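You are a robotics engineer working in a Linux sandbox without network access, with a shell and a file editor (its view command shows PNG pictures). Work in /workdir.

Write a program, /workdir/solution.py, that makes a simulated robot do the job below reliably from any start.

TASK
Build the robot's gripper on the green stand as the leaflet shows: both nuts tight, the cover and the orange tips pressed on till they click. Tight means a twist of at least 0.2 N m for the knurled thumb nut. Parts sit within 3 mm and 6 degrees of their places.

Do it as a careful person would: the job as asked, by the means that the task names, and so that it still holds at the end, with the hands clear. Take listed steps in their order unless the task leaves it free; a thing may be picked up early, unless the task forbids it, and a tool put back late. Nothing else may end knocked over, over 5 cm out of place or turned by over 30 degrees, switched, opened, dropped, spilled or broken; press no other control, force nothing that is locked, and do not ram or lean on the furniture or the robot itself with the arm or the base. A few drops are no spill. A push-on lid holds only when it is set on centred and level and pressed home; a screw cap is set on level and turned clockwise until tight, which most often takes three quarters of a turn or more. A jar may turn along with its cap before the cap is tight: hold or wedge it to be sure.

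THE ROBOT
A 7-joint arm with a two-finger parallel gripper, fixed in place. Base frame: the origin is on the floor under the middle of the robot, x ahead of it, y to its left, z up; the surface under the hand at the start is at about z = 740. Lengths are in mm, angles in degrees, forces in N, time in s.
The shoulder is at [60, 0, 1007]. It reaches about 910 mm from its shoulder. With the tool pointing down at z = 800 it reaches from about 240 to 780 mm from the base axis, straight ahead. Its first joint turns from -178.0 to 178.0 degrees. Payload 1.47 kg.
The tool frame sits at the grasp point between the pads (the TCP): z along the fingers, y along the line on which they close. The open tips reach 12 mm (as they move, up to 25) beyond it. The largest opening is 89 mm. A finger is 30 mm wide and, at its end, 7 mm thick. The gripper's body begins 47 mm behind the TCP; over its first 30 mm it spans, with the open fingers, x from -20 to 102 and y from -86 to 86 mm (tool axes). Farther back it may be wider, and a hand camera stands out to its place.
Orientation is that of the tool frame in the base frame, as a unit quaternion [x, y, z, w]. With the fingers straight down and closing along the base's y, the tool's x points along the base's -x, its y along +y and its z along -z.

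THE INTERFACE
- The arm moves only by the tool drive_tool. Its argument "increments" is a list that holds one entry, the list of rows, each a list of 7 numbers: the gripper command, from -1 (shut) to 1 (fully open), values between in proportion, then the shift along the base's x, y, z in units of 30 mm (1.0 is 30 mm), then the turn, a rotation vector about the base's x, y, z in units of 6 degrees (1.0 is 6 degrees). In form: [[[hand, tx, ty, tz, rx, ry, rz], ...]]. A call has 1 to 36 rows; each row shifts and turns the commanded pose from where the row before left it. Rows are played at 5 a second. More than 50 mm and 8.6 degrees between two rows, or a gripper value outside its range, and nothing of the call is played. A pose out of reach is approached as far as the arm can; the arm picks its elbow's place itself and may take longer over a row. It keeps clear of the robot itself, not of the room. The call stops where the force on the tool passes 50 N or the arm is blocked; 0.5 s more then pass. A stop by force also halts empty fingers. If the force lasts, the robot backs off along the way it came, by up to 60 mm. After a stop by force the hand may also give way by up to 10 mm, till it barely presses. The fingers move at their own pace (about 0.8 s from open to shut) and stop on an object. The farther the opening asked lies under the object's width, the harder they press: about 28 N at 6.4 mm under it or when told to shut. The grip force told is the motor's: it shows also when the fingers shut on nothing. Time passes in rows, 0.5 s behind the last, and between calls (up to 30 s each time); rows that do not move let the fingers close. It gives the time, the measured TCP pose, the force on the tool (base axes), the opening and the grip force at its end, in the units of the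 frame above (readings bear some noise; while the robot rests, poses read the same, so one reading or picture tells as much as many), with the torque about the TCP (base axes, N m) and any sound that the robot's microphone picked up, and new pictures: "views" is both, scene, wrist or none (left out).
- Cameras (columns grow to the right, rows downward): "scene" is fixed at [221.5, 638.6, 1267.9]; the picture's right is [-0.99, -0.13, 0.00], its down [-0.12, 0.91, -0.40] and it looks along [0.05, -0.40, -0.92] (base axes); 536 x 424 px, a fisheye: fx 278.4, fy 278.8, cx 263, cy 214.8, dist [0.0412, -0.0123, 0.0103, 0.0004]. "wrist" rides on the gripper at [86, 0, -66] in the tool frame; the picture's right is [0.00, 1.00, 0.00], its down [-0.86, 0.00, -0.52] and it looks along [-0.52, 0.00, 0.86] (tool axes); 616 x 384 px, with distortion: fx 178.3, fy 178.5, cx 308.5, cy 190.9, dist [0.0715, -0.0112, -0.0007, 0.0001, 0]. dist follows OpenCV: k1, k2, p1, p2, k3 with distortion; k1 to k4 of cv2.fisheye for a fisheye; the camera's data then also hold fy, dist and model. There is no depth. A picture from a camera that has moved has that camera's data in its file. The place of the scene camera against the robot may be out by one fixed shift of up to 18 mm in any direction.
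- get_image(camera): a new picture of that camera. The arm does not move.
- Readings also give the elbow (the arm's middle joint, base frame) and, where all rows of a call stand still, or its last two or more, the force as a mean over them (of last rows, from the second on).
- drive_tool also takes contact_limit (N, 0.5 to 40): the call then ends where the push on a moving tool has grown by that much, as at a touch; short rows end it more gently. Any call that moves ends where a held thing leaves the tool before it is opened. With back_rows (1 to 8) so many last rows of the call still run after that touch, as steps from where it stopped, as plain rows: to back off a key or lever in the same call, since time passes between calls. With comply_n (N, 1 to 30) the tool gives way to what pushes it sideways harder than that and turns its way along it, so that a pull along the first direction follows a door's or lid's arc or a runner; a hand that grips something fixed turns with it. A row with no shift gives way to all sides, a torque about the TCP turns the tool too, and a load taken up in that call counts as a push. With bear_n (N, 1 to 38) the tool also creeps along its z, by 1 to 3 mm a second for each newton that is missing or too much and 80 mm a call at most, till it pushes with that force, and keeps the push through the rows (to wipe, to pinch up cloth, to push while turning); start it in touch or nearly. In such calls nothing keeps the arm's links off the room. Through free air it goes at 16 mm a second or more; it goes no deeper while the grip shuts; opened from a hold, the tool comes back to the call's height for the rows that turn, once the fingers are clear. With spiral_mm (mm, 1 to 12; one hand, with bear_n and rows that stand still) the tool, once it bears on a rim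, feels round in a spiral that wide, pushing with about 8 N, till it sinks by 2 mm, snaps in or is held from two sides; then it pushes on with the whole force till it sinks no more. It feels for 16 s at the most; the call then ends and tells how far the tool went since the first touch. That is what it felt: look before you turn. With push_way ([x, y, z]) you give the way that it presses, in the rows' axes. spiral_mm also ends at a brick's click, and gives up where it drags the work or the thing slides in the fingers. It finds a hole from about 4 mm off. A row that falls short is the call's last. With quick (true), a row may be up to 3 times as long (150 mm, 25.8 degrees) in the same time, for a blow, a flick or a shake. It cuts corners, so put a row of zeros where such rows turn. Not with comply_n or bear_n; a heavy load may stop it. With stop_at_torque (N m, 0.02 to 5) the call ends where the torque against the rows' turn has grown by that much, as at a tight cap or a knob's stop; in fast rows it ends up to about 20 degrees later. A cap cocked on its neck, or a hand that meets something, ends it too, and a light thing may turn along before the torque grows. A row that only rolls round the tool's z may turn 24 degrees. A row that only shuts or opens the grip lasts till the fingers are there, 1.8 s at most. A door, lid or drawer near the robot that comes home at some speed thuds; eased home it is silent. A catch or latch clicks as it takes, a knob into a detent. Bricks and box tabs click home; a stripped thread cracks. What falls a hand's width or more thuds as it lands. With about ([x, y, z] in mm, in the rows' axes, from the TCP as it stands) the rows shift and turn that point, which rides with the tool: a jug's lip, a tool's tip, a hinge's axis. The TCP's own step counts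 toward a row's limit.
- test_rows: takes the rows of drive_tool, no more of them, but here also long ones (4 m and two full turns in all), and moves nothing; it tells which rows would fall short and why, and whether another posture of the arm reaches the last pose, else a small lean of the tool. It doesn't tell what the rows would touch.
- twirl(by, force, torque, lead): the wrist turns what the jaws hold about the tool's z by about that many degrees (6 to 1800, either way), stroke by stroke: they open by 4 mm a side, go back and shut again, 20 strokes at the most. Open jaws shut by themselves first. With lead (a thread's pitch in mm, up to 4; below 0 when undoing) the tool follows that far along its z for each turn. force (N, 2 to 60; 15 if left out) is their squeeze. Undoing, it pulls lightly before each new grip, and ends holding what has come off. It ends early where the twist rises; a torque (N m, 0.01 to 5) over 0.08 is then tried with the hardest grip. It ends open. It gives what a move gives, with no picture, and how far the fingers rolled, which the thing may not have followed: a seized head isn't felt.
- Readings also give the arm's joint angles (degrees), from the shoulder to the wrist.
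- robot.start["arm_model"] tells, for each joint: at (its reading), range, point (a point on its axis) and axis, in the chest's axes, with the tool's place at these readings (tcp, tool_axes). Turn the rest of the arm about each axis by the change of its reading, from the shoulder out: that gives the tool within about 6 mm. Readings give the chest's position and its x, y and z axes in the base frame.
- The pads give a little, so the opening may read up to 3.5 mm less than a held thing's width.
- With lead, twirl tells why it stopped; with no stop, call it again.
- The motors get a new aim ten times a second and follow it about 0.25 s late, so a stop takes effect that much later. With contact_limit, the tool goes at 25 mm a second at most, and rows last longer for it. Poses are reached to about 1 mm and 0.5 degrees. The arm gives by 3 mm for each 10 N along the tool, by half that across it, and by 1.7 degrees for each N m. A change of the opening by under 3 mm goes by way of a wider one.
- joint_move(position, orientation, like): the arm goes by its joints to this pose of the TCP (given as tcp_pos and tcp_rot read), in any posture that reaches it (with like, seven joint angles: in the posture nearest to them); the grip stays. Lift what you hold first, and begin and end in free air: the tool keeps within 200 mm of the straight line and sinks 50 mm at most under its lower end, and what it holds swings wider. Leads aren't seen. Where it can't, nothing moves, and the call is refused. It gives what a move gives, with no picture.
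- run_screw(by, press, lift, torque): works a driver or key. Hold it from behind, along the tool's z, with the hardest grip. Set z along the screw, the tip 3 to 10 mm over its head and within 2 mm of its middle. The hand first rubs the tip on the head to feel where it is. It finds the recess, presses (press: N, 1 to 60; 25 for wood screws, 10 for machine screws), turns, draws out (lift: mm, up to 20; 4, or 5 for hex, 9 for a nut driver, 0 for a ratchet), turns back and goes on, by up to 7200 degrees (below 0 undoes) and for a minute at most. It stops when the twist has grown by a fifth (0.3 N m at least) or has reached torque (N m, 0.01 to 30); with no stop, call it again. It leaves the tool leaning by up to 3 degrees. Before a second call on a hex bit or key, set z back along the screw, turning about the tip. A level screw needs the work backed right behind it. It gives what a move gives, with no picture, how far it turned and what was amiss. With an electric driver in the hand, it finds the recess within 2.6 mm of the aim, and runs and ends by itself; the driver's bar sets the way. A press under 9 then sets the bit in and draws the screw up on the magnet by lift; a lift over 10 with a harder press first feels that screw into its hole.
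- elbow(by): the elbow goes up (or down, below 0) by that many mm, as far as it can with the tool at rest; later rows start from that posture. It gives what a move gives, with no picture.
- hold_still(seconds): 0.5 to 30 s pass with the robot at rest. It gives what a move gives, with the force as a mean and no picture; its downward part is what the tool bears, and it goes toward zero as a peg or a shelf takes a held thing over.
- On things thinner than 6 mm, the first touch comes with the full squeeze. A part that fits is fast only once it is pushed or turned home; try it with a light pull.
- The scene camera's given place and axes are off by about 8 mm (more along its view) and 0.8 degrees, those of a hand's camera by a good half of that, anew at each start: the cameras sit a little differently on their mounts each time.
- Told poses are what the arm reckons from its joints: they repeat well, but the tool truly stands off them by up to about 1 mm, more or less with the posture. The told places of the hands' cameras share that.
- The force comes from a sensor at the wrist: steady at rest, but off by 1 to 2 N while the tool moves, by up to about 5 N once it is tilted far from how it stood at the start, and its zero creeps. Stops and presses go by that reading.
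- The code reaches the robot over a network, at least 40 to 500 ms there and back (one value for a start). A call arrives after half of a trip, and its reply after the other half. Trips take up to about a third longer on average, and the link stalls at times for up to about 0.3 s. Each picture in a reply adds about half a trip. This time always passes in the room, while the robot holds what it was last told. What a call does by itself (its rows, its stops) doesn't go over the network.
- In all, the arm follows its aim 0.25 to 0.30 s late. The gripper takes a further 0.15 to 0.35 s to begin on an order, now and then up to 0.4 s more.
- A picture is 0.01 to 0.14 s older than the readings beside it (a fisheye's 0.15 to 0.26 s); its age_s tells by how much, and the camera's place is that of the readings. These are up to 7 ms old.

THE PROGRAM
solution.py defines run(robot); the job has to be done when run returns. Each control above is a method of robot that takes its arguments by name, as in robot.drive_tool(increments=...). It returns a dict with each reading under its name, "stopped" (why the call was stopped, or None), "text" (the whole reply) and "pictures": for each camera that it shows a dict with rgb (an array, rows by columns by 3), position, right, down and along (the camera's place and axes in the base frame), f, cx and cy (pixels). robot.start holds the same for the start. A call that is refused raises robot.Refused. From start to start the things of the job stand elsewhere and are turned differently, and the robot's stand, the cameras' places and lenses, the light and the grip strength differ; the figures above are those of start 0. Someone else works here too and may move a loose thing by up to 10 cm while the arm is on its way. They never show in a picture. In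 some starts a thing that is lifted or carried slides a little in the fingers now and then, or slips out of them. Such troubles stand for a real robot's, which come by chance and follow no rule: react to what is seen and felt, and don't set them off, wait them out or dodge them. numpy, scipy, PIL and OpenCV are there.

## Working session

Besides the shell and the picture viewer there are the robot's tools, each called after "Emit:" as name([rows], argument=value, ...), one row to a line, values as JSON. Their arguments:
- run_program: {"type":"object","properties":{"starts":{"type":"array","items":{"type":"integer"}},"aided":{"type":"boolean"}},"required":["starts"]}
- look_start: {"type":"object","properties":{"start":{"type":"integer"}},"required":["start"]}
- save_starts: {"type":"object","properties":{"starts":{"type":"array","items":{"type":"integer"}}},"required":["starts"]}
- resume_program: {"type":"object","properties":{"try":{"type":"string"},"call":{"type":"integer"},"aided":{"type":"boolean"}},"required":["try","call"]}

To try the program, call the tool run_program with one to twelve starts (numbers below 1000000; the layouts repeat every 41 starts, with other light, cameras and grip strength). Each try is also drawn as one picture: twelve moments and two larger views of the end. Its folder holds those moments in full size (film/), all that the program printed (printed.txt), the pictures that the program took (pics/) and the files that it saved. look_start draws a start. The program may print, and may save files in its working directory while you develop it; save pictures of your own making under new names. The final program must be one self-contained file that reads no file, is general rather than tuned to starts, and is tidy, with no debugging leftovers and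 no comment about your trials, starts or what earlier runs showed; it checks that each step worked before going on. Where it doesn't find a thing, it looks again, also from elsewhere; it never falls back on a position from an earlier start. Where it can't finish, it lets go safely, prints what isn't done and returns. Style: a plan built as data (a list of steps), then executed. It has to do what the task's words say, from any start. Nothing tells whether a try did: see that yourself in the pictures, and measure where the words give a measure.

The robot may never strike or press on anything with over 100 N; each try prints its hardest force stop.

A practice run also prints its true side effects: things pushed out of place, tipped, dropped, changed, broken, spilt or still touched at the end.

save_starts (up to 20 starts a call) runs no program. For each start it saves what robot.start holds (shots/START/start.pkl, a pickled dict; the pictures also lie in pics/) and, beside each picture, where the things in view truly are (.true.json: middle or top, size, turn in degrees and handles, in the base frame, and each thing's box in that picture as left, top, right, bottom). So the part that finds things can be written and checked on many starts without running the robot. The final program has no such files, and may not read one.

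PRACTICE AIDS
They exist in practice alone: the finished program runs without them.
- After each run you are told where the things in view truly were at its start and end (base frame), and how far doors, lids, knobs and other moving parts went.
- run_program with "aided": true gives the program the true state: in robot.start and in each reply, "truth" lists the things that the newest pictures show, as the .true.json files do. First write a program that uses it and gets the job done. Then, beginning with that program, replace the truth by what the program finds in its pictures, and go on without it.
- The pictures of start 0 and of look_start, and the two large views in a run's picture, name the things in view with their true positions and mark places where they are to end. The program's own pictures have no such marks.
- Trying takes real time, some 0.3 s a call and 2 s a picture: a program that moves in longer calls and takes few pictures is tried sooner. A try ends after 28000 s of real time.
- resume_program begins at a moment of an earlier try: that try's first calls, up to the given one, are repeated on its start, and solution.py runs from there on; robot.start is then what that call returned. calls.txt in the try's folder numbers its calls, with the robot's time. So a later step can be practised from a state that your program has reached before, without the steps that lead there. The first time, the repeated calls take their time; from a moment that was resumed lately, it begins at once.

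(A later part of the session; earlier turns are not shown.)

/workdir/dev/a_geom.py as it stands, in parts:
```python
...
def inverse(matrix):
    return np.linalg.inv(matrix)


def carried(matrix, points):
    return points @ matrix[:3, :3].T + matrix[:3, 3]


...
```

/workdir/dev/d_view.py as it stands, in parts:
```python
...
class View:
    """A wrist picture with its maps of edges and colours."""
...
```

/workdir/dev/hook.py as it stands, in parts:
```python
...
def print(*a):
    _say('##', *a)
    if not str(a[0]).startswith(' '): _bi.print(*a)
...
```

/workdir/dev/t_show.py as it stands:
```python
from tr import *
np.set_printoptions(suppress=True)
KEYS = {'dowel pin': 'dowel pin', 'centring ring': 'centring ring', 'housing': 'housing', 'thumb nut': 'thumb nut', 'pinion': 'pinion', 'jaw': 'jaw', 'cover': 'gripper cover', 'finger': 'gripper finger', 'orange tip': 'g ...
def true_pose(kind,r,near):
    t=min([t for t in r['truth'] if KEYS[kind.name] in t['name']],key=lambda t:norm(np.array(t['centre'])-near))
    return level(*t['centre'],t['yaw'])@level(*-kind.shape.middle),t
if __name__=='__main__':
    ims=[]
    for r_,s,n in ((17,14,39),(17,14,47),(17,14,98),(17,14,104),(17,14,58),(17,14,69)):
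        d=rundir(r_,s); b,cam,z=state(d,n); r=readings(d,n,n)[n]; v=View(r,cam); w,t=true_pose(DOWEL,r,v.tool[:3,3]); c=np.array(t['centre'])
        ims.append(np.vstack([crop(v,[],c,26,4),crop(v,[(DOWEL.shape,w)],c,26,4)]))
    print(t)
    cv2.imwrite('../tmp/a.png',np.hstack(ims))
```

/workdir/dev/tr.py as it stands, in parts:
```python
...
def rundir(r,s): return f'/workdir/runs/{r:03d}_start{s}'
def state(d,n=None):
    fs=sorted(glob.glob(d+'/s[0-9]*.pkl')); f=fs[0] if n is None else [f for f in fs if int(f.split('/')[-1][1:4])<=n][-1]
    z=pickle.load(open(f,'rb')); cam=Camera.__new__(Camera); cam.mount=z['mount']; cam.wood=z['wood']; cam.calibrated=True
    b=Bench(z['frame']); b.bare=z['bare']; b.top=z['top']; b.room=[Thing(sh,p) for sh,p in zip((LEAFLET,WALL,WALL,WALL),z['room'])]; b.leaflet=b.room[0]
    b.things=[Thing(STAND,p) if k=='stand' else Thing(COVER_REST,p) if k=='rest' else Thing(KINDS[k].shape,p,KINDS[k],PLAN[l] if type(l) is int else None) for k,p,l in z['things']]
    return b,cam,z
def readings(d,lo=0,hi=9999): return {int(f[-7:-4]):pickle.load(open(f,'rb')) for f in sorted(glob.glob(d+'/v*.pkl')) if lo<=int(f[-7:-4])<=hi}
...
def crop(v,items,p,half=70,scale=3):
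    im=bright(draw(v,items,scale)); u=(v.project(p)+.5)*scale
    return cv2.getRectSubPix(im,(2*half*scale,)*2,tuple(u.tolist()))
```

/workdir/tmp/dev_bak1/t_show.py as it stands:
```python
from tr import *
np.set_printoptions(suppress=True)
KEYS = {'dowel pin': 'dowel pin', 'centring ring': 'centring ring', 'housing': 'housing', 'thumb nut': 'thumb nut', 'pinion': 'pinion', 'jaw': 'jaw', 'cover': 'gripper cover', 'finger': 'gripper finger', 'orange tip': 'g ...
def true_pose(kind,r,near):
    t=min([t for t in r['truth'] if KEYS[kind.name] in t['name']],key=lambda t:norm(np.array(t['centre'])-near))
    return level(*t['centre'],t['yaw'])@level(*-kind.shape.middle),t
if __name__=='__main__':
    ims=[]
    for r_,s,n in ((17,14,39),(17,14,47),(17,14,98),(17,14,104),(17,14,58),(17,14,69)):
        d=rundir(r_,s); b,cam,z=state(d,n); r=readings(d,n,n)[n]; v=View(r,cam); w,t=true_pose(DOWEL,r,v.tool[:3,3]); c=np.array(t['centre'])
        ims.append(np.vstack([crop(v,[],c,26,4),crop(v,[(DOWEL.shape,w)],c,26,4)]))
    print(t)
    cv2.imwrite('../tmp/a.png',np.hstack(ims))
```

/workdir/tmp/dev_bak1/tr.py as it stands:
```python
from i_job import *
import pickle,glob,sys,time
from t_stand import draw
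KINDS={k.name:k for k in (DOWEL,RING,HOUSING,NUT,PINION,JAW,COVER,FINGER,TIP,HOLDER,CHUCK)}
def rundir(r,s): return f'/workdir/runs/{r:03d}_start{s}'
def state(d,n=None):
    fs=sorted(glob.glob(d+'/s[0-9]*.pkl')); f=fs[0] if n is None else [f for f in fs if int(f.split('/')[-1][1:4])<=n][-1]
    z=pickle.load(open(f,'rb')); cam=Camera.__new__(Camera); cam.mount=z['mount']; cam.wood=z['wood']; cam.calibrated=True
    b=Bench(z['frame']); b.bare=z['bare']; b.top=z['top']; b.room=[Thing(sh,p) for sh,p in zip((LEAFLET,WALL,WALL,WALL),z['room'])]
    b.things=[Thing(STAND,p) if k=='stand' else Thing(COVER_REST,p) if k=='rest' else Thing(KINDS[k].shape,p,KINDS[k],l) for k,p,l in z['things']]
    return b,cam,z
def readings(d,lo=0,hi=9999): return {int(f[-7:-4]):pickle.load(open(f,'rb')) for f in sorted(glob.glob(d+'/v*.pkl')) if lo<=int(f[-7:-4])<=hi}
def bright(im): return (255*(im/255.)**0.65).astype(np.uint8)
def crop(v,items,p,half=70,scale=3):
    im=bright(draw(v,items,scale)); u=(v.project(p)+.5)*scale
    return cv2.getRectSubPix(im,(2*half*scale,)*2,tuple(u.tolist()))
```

```bash
cd /workdir/dev; export OMP_NUM_THREADS=1; cat > t_s.py <<'E'
from t_show import *
d=rundir(20,120); b,cam,z=state(d,344); rs=readings(d,344,385); print(list(rs))
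ns=list(rs)[:8]; ims=[crop(View(rs[n],cam),[],carried(b.frame,np.array([-20,0,90.])),150,1) for n in ns]
for n in ns: print(n,[(t['name'][-6:],carried(inverse(b.frame),np.array(t['centre'])).round().astype(int).tolist(),t.get('tilt')) for t in rs[n]['truth'] if any(k in t['name'] for k in('cover','jaw','finger')) and 'rest' not in t['name']][:4])
cv2.imwrite('../tmp/a.png',np.vstack([np.hstack(ims[:4]),np.hstack(ims[4:])]))
E
python t_s.py
```

```text
[344, 354, 357, 360, 363, 366, 370, 373, 376, 379, 383]
344 [('el jaw', [-15, 1, 78], 0), ('finger', [-36, 0, 144], 0), ('el jaw', [18, 0, 78], 0), ('finger', [351, -63, 31], 0)]
354 [('el jaw', [-12, 1, 78], 0), ('finger', [-31, 1, 112], 0), ('el jaw', [18, 0, 78], 0), ('finger', [351, -63, 31], 0)]
357 [('el jaw', [-12, 1, 78], 0), ('finger', [-31, 1, 112], 0), ('el jaw', [18, 0, 78], 0), ('finger', [351, -63, 31], 0)]
360 [('el jaw', [-12, 1, 78], 0), ('finger', [-31, 1, 112], 0), ('el jaw', [18, 0, 78], 0), ('finger', [351, -63, 31], 0)]
363 [('el jaw', [-12, 1, 78], 0), ('finger', [-31, 1, 112], 0), ('el jaw', [18, 0, 78], 0), ('finger', [351, -63, 31], 0)]
366 [('el jaw', [-12, 1, 78], 0), ('finger', [-31, 1, 112], 0), ('el jaw', [18, 0, 78], 0), ('finger', [351, -63, 31], 0)]
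370 [('el jaw', [-12, 1, 78], 0), ('finger', [-31, 1, 112], 0), ('el jaw', [18, 0, 78], 0), ('finger', [351, -63, 31], 0)]
373 [('el jaw', [-12, 1, 78], 0), ('finger', [-31, 1, 112], 0), ('el jaw', [18, 0, 78], 0), ('finger', [351, -63, 31], 0)]
```

View /workdir/tmp/a.png

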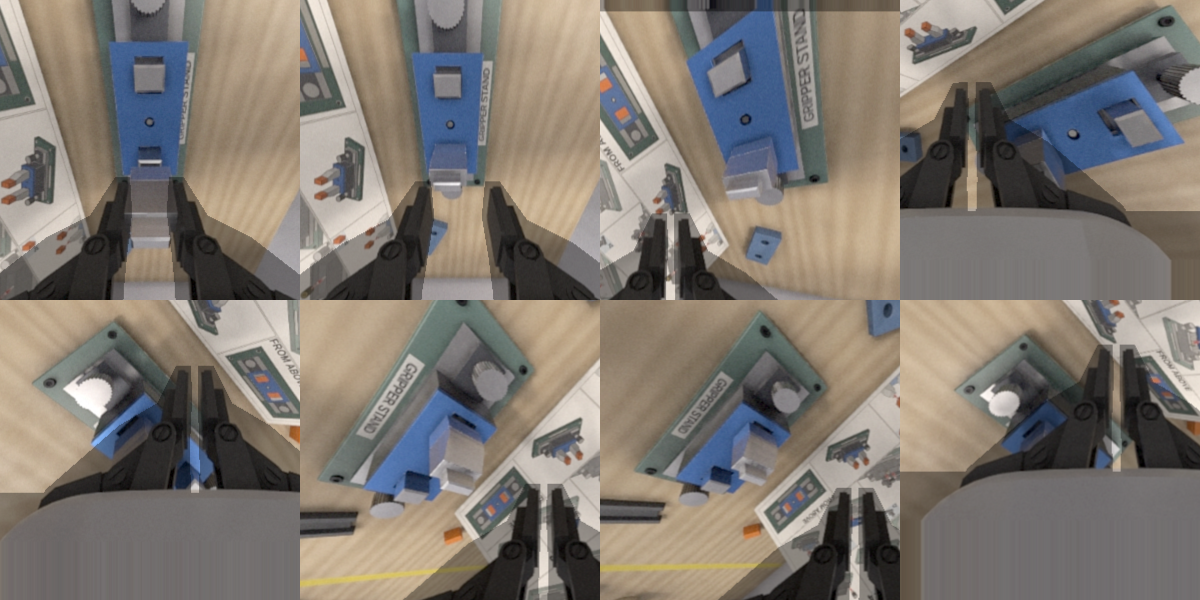

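```bash
cd /workdir/dev; wc -l *.py; cat i_job.py
```

```text
    74 a_geom.py
   196 b_shapes.py
     5 build.py
    35 c_hand.py
   279 d_view.py
   183 e_arm.py
   137 f_parts.py
   312 g_bench.py
   202 h_grasp.py
    74 hook.py
   475 i_job.py
     9 t_cal.py
    20 t_det.py
    18 t_flip.py
    23 t_hand.py
    15 t_hand2.py
    15 t_ins.py
    29 t_lie.py
    12 t_mos.py
    14 t_ortho.py
    39 t_plan.py
    13 t_rel.py
     5 t_s.py
    10 t_s114.py
     9 t_seek.py
    13 t_show.py
    32 t_stand.py
    20 t_stock.py
    14 t_sup.py
     8 t_x.py
    26 tl.py
    16 tr.py
    20 tt.py
  2352 total
from h_grasp import *
# ---------------------------------------------------------------- the job

TOUCH = 4.0         # N: a push of this much ends a gentle move
ABOVE_PARTS = 72    # mm over the bench: the empty hand passes over every loose part
STAND_OFF = 14      # mm over its goal at which a load is looked at and brought into line
NEAR = 4.5          # mm: a part that a picture shows this close to its place is in it
PITCH = 1.25        # mm, of the thumb nuts' thread

# A search, round by round: the camera's distance from the spot (None for the whole bench) and its height,
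# the radius that is searched, and the grade that ends it.
SEARCH = ((90, 170, 170, CLEAR), (130, 210, 260, CLEAR), (None, None, 900, CLEAR), (70, 150, 900, SURE))


class Setback(Exception):
    """Something went otherwise than planned; the step can be tried again."""


class Stuck(Exception):
    """The job cannot be finished."""


class Job:
    def __init__(self, robot):
        self.robot = robot
        self.arm = Arm(robot)
        self.bench = self.planner = None
        self.load = None            # the part in the hand
        self.held = None            # its pose in the tool frame
        self.width = 0              # its width between the pads
        self.rolled = 0             # degrees by which the present nut has been turned down its stud
        self.checks_due = 0         # how many more times the jaws may be looked at and slid
        self.missing = []           # kinds of parts that have to be looked for, each with its last known place

    # ------------------------------------------------------------ getting about

    def travel(self, goal, opening=None):
        arm = self.arm
        points, floor = hand_points(round(max(arm.opening, opening or 0))), ABOVE_PARTS
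        if self.load:
            load = carried(self.held, part_points(self.load.kind))
            points, floor = np.vstack([points, load, load + 10 * UP]), 14
        else:
            arm.untwist(self.bench.frame)
            lift = self.planner.headroom(arm.tool, points, floor)
            if 3 < lift < np.inf:
                arm.rise(lift)
        poses = self.planner.route(goal, points, floor)
        if poses and opening:
            arm.order = opening
        arrived = poses and arm.follow(poses)
        self.check_load()
        if not arrived or norm((goal - arm.tool)[:3, 3]) > 15:
            self.planner.shunned.append(goal)
            arm.rise(15)
            arm.untwist(self.bench.frame)
            raise Setback("the hand did not get through")

    def hover_over(self, tool, top):
        """A pose raised until the fingertips are over a height and over all loose parts."""
        lowest = carried(tool, hand_points(20))[:, 2].min()
        return raised(tool, max(TABLE + ABOVE_PARTS, top + 10) - lowest)

    def look_from(self, eyes, spins):
        views = []
        for tool in filter(lambda tool: tool is not None, map(self.planner.viewpoint, eyes, spins)):
            with suppress(Setback):
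                self.travel(tool, 8)
                views.append(self.arm.look())
        return views

    def look_round(self, point, distance, height):
        spins = np.array([-120, -40, 40, 120]) * np.copysign(1, -self.arm.spin(self.arm.tool))
        centre = np.array([*point[:2], max(TABLE, point[2] - 50) + height])
        return self.look_from(centre + distance * heading(self.arm.azimuth(point) - spins), spins)

    def survey(self):
        """Pictures of the whole work area, in a round trip along its front and its back."""
        columns = np.arange(-290, 391, 170)
        eyes = [(x, 60, 240) for x in columns[::-1]] + [(x, -130, 240) for x in columns]
        return self.look_from(carried(self.bench.frame, np.roll(eyes, -2, axis=0)), [0] * len(eyes))

    # ------------------------------------------------------------ finding things

    def sight_stand(self):
        """The stand's rough pose, seen past the open or the shut fingers, or else from further round."""
        arm = self.arm
        home, sightings = arm.tool, [find_stand(View(self.robot.start, arm.camera))]
        arm.grip(8)
        for swing in (0, 25, -25, 50, -50):
            arm.move(nudged(home, arm.shoulder, [0, 0, 0, 0, 0, swing]))
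            sightings.append(find_stand(arm.look()))
            score, stand = max(sightings, key=lambda pair: pair[0])
            if score > SURE:
                return stand
        raise Stuck("the green stand is not in sight")

    def overlook(self, stand):
        """Goes above the stand; gives its pose with y pointing away from the robot, and the picture."""
        arm = self.arm
        for back in (60, 90, 120):
            outward = arm.azimuth(stand[:3, 3])
            above = stand[:3, 3] - back * heading(outward) + 280 * UP
            arm.swing(tool_pose(above, outward - 180 - np.clip(arm.joints[6], -130, 130)))
            arm.swing(tool_pose(above, outward - 180, lean_toward(outward, 15)))
            arm.raise_elbow()
            arm.untwist(stand)
            view = arm.look()
            score, seen = find_stand(view)
            if score > SURE:
                return seen @ level(yaw=180 * (seen[:3, 1] @ heading(outward) < 0)), view
        raise Stuck("the green stand cannot be made out")

    def locate_stand(self):
        """Finds the stand, and from pictures all round it the true place of the camera."""
        arm = self.arm
        stand, overview = self.overlook(self.sight_stand())
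        views = [overview]
        for spin, height in ((0, 150), (-120, 110), (-60, 150), (60, 150), (120, 110)):
            yaw = arm.azimuth(stand[:3, 3]) - 180 - spin
            if not arm.swing(tool_pose(stand[:3, 3] + height * UP + 50 * heading(yaw), yaw)):
                raise Stuck("the hand met something above the stand")
            views.append(arm.look())
        self.lay_out(stand, views)
        return views

    def lay_out(self, stand, views):
        """Sets up the model of the bench from all pictures so far."""
        stand = calibrate(STAND, stand, views)
        if support(STAND, stand, views)[0] < SURE:
            raise Stuck("the pictures do not agree on the stand's place")
        self.bench = Bench(stand)
        self.bench.map_room(views)
        self.planner = Planner(self.arm, self.bench)

    def take_stock(self):
        views = self.locate_stand() + self.survey()
        self.lay_out(self.bench.frame, views)
        bench, centre = self.bench, self.bench.frame[:3, 3]
        needed = Counter(step.kind for step in PLAN)
        for grade, kind in product((CLEAR, SURE), (HOUSING, COVER, HOLDER, RING, PINION, TIP, CHUCK, JAW, FINGER, NUT, DOWEL)):
            area = bench.around(centre, 700 if kind is CHUCK else 520)
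            bench.search(kind, needed[kind] or (4 if kind is CHUCK else 1), views, area, grade)
        self.missing = [(kind, centre) for kind in needed for _ in range(needed[kind] - len(bench.parts(kind)))]

    def seek(self, kind, point):
        """Looks for a part round a point, then round the best lead so far and over the whole bench."""
        bench, views, lead, best = self.bench, [], point, Sighting()
        seats = [raised(bench.frame @ step.place, step.depth * share)
                 for step in bench.pending(PLAN)[:1] if step.kind is kind for share in (0, 0.5, 1)]
        for distance, height, radius, grade in SEARCH:
            views += self.look_round(lead, distance, height) if distance else self.survey()
            area = bench.around(point, radius) & bench.around(bench.frame[:3, 3], 600)
            if kind is DOWEL:
                bench.follow_holder(views, area)
            found = bench.sight(kind, views, point, area, seats + bench.dowel_seats() * (kind is DOWEL))
            best = found if found.score > SURE else best
            if best.score > grade:
                bench.enter(kind, best.pose)
                return
            lead = carried(found.pose, kind.shape.middle) if found.score > FAINT else point

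    def lose(self, part, point):
        """Takes a loose part off the model of the bench, to be looked for round a point."""
        if not part.step:
            self.bench.things = [thing for thing in self.bench.things if thing is not part]
            self.missing.append((part.kind, point))

    def doubt(self, part, reason):
        """Gives up the belief in a part's pose; gives the setback to raise."""
        self.bench.doubted.append(part)
        self.lose(part, part.middle)
        return Setback(f"the {part.kind.name} {reason}")

    def confirm(self, part):
        """Corrects a part's pose from a new picture; gives how far it was off, or None if it does not show."""
        seen = self.bench.relocate(part, [self.arm.look()])
        if seen.score < FAINT:
            return None
        before, part.pose = part.pose, seen.pose
        return mismatch(part.kind, before, part.pose)

    # ------------------------------------------------------------ picking up and putting down

    def check_load(self):
        if self.load and self.arm.opening < self.width - 6:
            part, self.load = self.load, None
            self.lose(part, carried(self.arm.tool @ self.held, part.shape.middle))
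            raise Setback(f"the {part.kind.name} slipped out of the fingers")

    def approach(self, part, step):
        """Chooses a grasp and hovers over the part, until a close picture agrees with the plan."""
        for _ in range(3):
            grasp = self.planner.grasp(part, step, self.bench.frame @ step.place)
            if grasp is None:
                raise self.doubt(part, "lies where the hand cannot get at it")
            twin = inverse(part.pose) @ grasp.pick.where
            self.travel(self.hover_over(grasp.pick.where @ grasp.hold.approach, part.top), grasp.pick.opening)
            error = self.confirm(part)
            if error is None:
                raise self.doubt(part, "is not where it was")
            if error < 3:
                return grasp, twin
        raise self.doubt(part, "does not keep still")

    def take_hold(self, part, step):
        """Grips a part where it is; gives the grasp."""
        arm = self.arm
        grasp, twin = self.approach(part, step)
        hold = grasp.hold
        goal = part.pose @ twin @ hold.approach
        pinch = np.array([0, 0, tip_reach(hold.width)])
        arm.align(raised(goal, arm.tool[2, 3] - goal[2, 3]), pinch)
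        arm.sink(arm.tool[2, 3] - goal[2, 3] - 2, TOUCH, 5)
        if arm.tool[2, 3] - goal[2, 3] > 4:
            self.planner.shunned.append(goal)
            self.lose(part, part.middle)
            raise Setback(f"the fingers met something on the way to the {part.kind.name}")
        if (self.confirm(part) or 0) > 3:
            raise Setback(f"the {part.kind.name} has shifted")
        goal = part.pose @ twin @ hold.approach
        arm.align(goal, pinch)
        arm.grip(0)
        arm.stay(2)
        if abs(arm.opening - hold.width) > 3.5:
            arm.grip(grasp.pick.opening)
            raise self.doubt(part, "is not between the fingers as it should be")
        self.bench.things.remove(part)
        self.load, self.width = part, hold.width
        self.held = level(*carried(inverse(arm.tool), goal[:3, 3]) * [1, 0, 1]) @ inverse(hold.tool)
        return grasp

    def lift(self, grasp):
        part, self.rolled = self.load, 0
        free = self.arm.move(raised(self.arm.tool, 10), 5, contact_limit=12)
        self.check_load()
        if not free:
            self.let_go(grasp.pick.opening)
            raise self.doubt(part, "is held fast")

    def present(self, where):
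        """Brings the load into line just above a pose, if a picture shows that it still sits as it was taken."""
        arm, kind = self.arm, self.load.kind
        goal = raised(where, STAND_OFF) @ inverse(self.held)
        self.travel(goal)
        view = arm.look()
        self.check_load()
        slipped = None if kind.mirror else slipped_pose(kind.shape, view.tool @ self.held, view)
        if slipped is not None:
            self.held = inverse(view.tool) @ slipped
            raise Setback(f"the {kind.name} has slid in the fingers")
        aligned = arm.align(goal, self.held[:3, 3])
        self.check_load()
        if not aligned:
            self.planner.shunned.append(goal)
            raise Setback(f"the {kind.name} could not be brought into line")

    def gap(self, where):
        """How far the load is above a pose."""
        self.check_load()
        return (self.arm.tool @ self.held - where)[2, 3]

    def let_go(self, opening, free_push=0.0):
        """Takes the push off the load, opens and rises clear of it."""
        arm, part = self.arm, self.load
        arm.rise(np.clip((arm.push - free_push - 1) / 3.3, 0, 6))
        part.pose, self.load = arm.tool @ self.held, None
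        self.bench.things.append(part)
        arm.grip(opening)
        arm.move(self.hover_over(arm.tool, part.top), 8)

    def park(self, stance):
        """Puts the load down on the bench, to be looked at and gripped anew."""
        part = self.load
        self.present(stance.where)
        free_push = self.arm.push
        self.arm.sink(self.gap(stance.where) + 6, TOUCH - 1)
        self.check_load()
        self.let_go(stance.opening, free_push)
        self.lose(part, part.middle)

    def unload(self):
        """Parks whatever the hand holds: upright if it can, else in any way in which it will lie."""
        if not self.load:
            return
        for rest in resting_poses(self.load.kind):
            spots = [twin for spot in self.planner.parking(self.load, [rest])
                     for twin in twins(self.load.kind, spot, 30)]
            stance = self.planner.stance(self.load, inverse(self.held), self.width, spots, LEAVING)
            if stance.opening:
                return self.park(stance)
        raise Stuck(f"there is no place to put the {self.load.kind.name} down")

    # ------------------------------------------------------------ fitting parts

    def insert(self, step, stance):
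        """Lowers the load into its place, feeling for the way in if need be, and lets go; true if it is home."""
        arm, part, where = self.arm, self.load, stance.where
        enough = {"seat": 1.5, "click": 3, "screw": step.depth + 1.5}[step.fixing]
        self.present(raised(where, step.depth))
        free_push, self.checks_due = arm.push, 5
        arm.sink(self.gap(where) + 3, TOUCH)
        for feel in ({}, {"spiral_mm": 4}):
            if self.gap(where) > enough:
                arm.stay(12, bear_n=15 if step.fixing == "click" else 8, push_way=[0, 0, -1], **feel)
        gap = self.gap(where)
        if gap > max(enough, step.depth - 4):
            arm.rise(step.depth + STAND_OFF - gap, 5)
            raise Setback(f"the {part.kind.name} did not go in")
        if step.fixing == "screw":
            return self.tighten()
        self.let_go(stance.opening, free_push)
        return gap < 1.5 and step.fixing == "seat"

    def turn_nut(self, calls, until, **options):
        """Twirls the nut between the fingers until a test holds, unwinding the wrist in between; true if it does."""
        arm, start = self.arm, self.arm.tool
        for _ in range(calls):
            self.rolled += arm.twirl(**options) * np.sign(options["by"])
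            if until():
                return True
            arm.grip(self.width + 13)
            arm.swing(raised(start, (arm.tool - start)[2, 3]))
            arm.raise_elbow()
        return False

    def tighten(self):
        """Turns the held nut until it is tight; one that binds before it has run down the stud comes off again."""
        arm, part = self.arm, self.load
        arm.stay(4, bear_n=4)
        tight = self.turn_nut(6, lambda: "torque asked for" in arm.stop, by=1800, force=15, torque=0.3, lead=PITCH)
        if tight and self.rolled < 900:
            tight = False
            if self.turn_nut(4, lambda: arm.opening < self.width + 3 and "no room" not in arm.stop,
                             by=-1800, force=30, torque=1.0, lead=-PITCH):
                arm.order = 0
                arm.rise(STAND_OFF + 8, 5)
                raise Setback("the thumb nut went on askew")
        self.let_go(self.width + 13)
        if not tight:
            self.lose(part, part.middle)
            raise Setback("the thumb nut does not get tight")
        return True

    def press(self, part, step):
        """Pushes a part home with the fingertips, and feels whether its top is then at the right height."""
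        arm = self.arm
        touching, opening = self.planner.fingertips_on(part)
        above = raised(touching, step.depth + 8)
        self.travel(above, opening)
        arm.align(above, np.zeros(3))
        self.checks_due = 5
        for force in (20, 30) if step.fixing == "click" else (10,):
            arm.sink((arm.tool - touching)[2, 3] + 4 + force / 3, force, 2)
            excess = (arm.tool - touching)[2, 3]
            if arm.clicks and excess < 2.7:
                break
        arm.rise(25, 8)
        if not -1.7 < excess < 2.7:
            raise self.doubt(part, "does not sit at the right height")
        self.travel(raised(touching, 45), 50)

    def is_in_place(self, kind, where, step, height):
        """Whether a pose lies in a step's place, or above it by up to a height; a jaw may have slid along."""
        frame = self.bench.frame
        shift = frame[:3, :3].T @ (carried(where, kind.shape.middle) - carried(frame @ step.place, kind.shape.middle))
        slide = np.clip(shift[0], -6, 6) if step.jaw else 0
        return -3 < shift[2] < height and mismatch(kind, where, frame @ level(slide, 0, shift[2]) @ step.place) < NEAR

    def secure(self, part, step, home):
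        """Makes sure by sight, and where in doubt by touch, that a part that has been let go is in its place."""
        part.pose = self.bench.frame @ step.place
        seen = self.bench.relocate(part, [self.arm.look()]) if home else Sighting()
        if seen.score < FAINT:
            self.press(part, step)
            seen = self.bench.relocate(part, [self.arm.look()])
        if seen.score > SURE and not self.is_in_place(part.kind, seen.pose, step, 3):
            self.lose(part, part.middle)
            raise Setback(f"the {part.kind.name} sits off its place")
        part.step = step

    def worst_drift(self):
        """Of the topmost parts on the jaws, the one that a picture shows farthest along from its place, and how far."""
        frame, riders = self.bench.frame, self.bench.riders()
        beside = carried(frame, np.array([0, -45, max(part.top for part in riders) - TABLE + 45]))
        self.travel(tool_pose(beside, bearing(frame[:, 0]) - 90), 8)
        view = self.arm.look()
        drifts = [self.bench.drift(part, view) for part in riders]
        for part, drift in zip(riders, drifts):
            if drift is None:
                part.step = None
                self.lose(part, part.middle)
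                raise Setback(f"the fitted {part.kind.name} does not show")
        return max(zip(riders, drifts), key=lambda pair: abs(pair[1]))

    def centre_jaws(self):
        """Slides the jaws, which nothing holds in their channel, back to their places."""
        frame = self.bench.frame
        while self.checks_due and self.bench.riders():
            self.checks_due -= 1
            part, drift = self.worst_drift()
            if abs(drift) < 1.3:
                self.checks_due = 0
                return
            part.pose = frame @ level(drift) @ part.step.place
            grasp = self.take_hold(part, part.step)
            self.arm.align(level(*-drift * frame[:3, 0]) @ self.arm.tool, np.zeros(3))
            self.let_go(grasp.pick.opening)
            part.pose = frame @ part.step.place

    def attempt(self, step):
        """One go at fitting a part, or at putting it where it can be gripped for that."""
        bench = self.bench
        if not bench.loose(step.kind):
            self.seek(step.kind, bench.frame[:3, 3])
        if not bench.loose(step.kind):
            raise Stuck(f"the {step.kind.name} is not to be found")
        part = min(bench.loose(step.kind), key=lambda part: norm(part.middle - (bench.frame @ step.place)[:3, 3]))
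        if step.fixing != "screw" and self.is_in_place(part.kind, part.pose, step, step.depth - 4):
            return self.secure(part, step, home=False)
        on_stud = step.fixing == "screw" and self.is_in_place(part.kind, part.pose, step, step.depth + 2)
        grasp = self.take_hold(part, step)
        if on_stud:
            return self.secure(part, step, self.tighten())
        self.lift(grasp)
        if grasp.direct:
            self.secure(part, step, self.insert(step, grasp.put))
        else:
            self.park(grasp.put)

    def carry_out(self, steps):
        """Works until all of some steps are done, clearing up after each go."""
        self.arm.clicks = self.rolled = 0
        self.planner.shunned.clear()
        for _ in range(16):
            try:
                self.unload()
                while self.missing:
                    self.seek(*self.missing.pop())
                self.centre_jaws()
                if not self.bench.pending(steps):
                    return
                self.attempt(self.bench.pending(steps)[0])
            except (Setback, self.robot.Refused) as setback:
                print(f"Setback: {setback}.")
        if self.bench.pending(steps):
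            raise Stuck(f"the {steps[-1].kind.name} could not be fitted")

    def withdraw(self):
        """Puts down what the hand still holds, and takes the hand away from the work."""
        arm = self.arm
        with suppress(Setback, Stuck):
            self.unload()
        if self.load:
            arm.sink(arm.tool[2, 3] - TABLE, TOUCH)
            self.let_go(self.width + 10, arm.push)
        if self.bench:
            away = carried(self.bench.frame, np.array([0, -120, 260]))
            self.travel(tool_pose(away, arm.azimuth(away) - 180))


def run(robot):
    job = Job(robot)
    try:
        job.take_stock()
        for count in range(1, len(PLAN) + 1):
            job.carry_out(PLAN[:count])
        print("The gripper is built.")
    except (Stuck, robot.Refused) as trouble:
        left = job.bench.pending(PLAN) if job.bench else PLAN
        print(f"Stopped: {trouble}. Not done: {', '.join(step.kind.name for step in left)}.")
    try:
        job.withdraw()
    except (Setback, robot.Refused):
        job.arm.rise(60)
```

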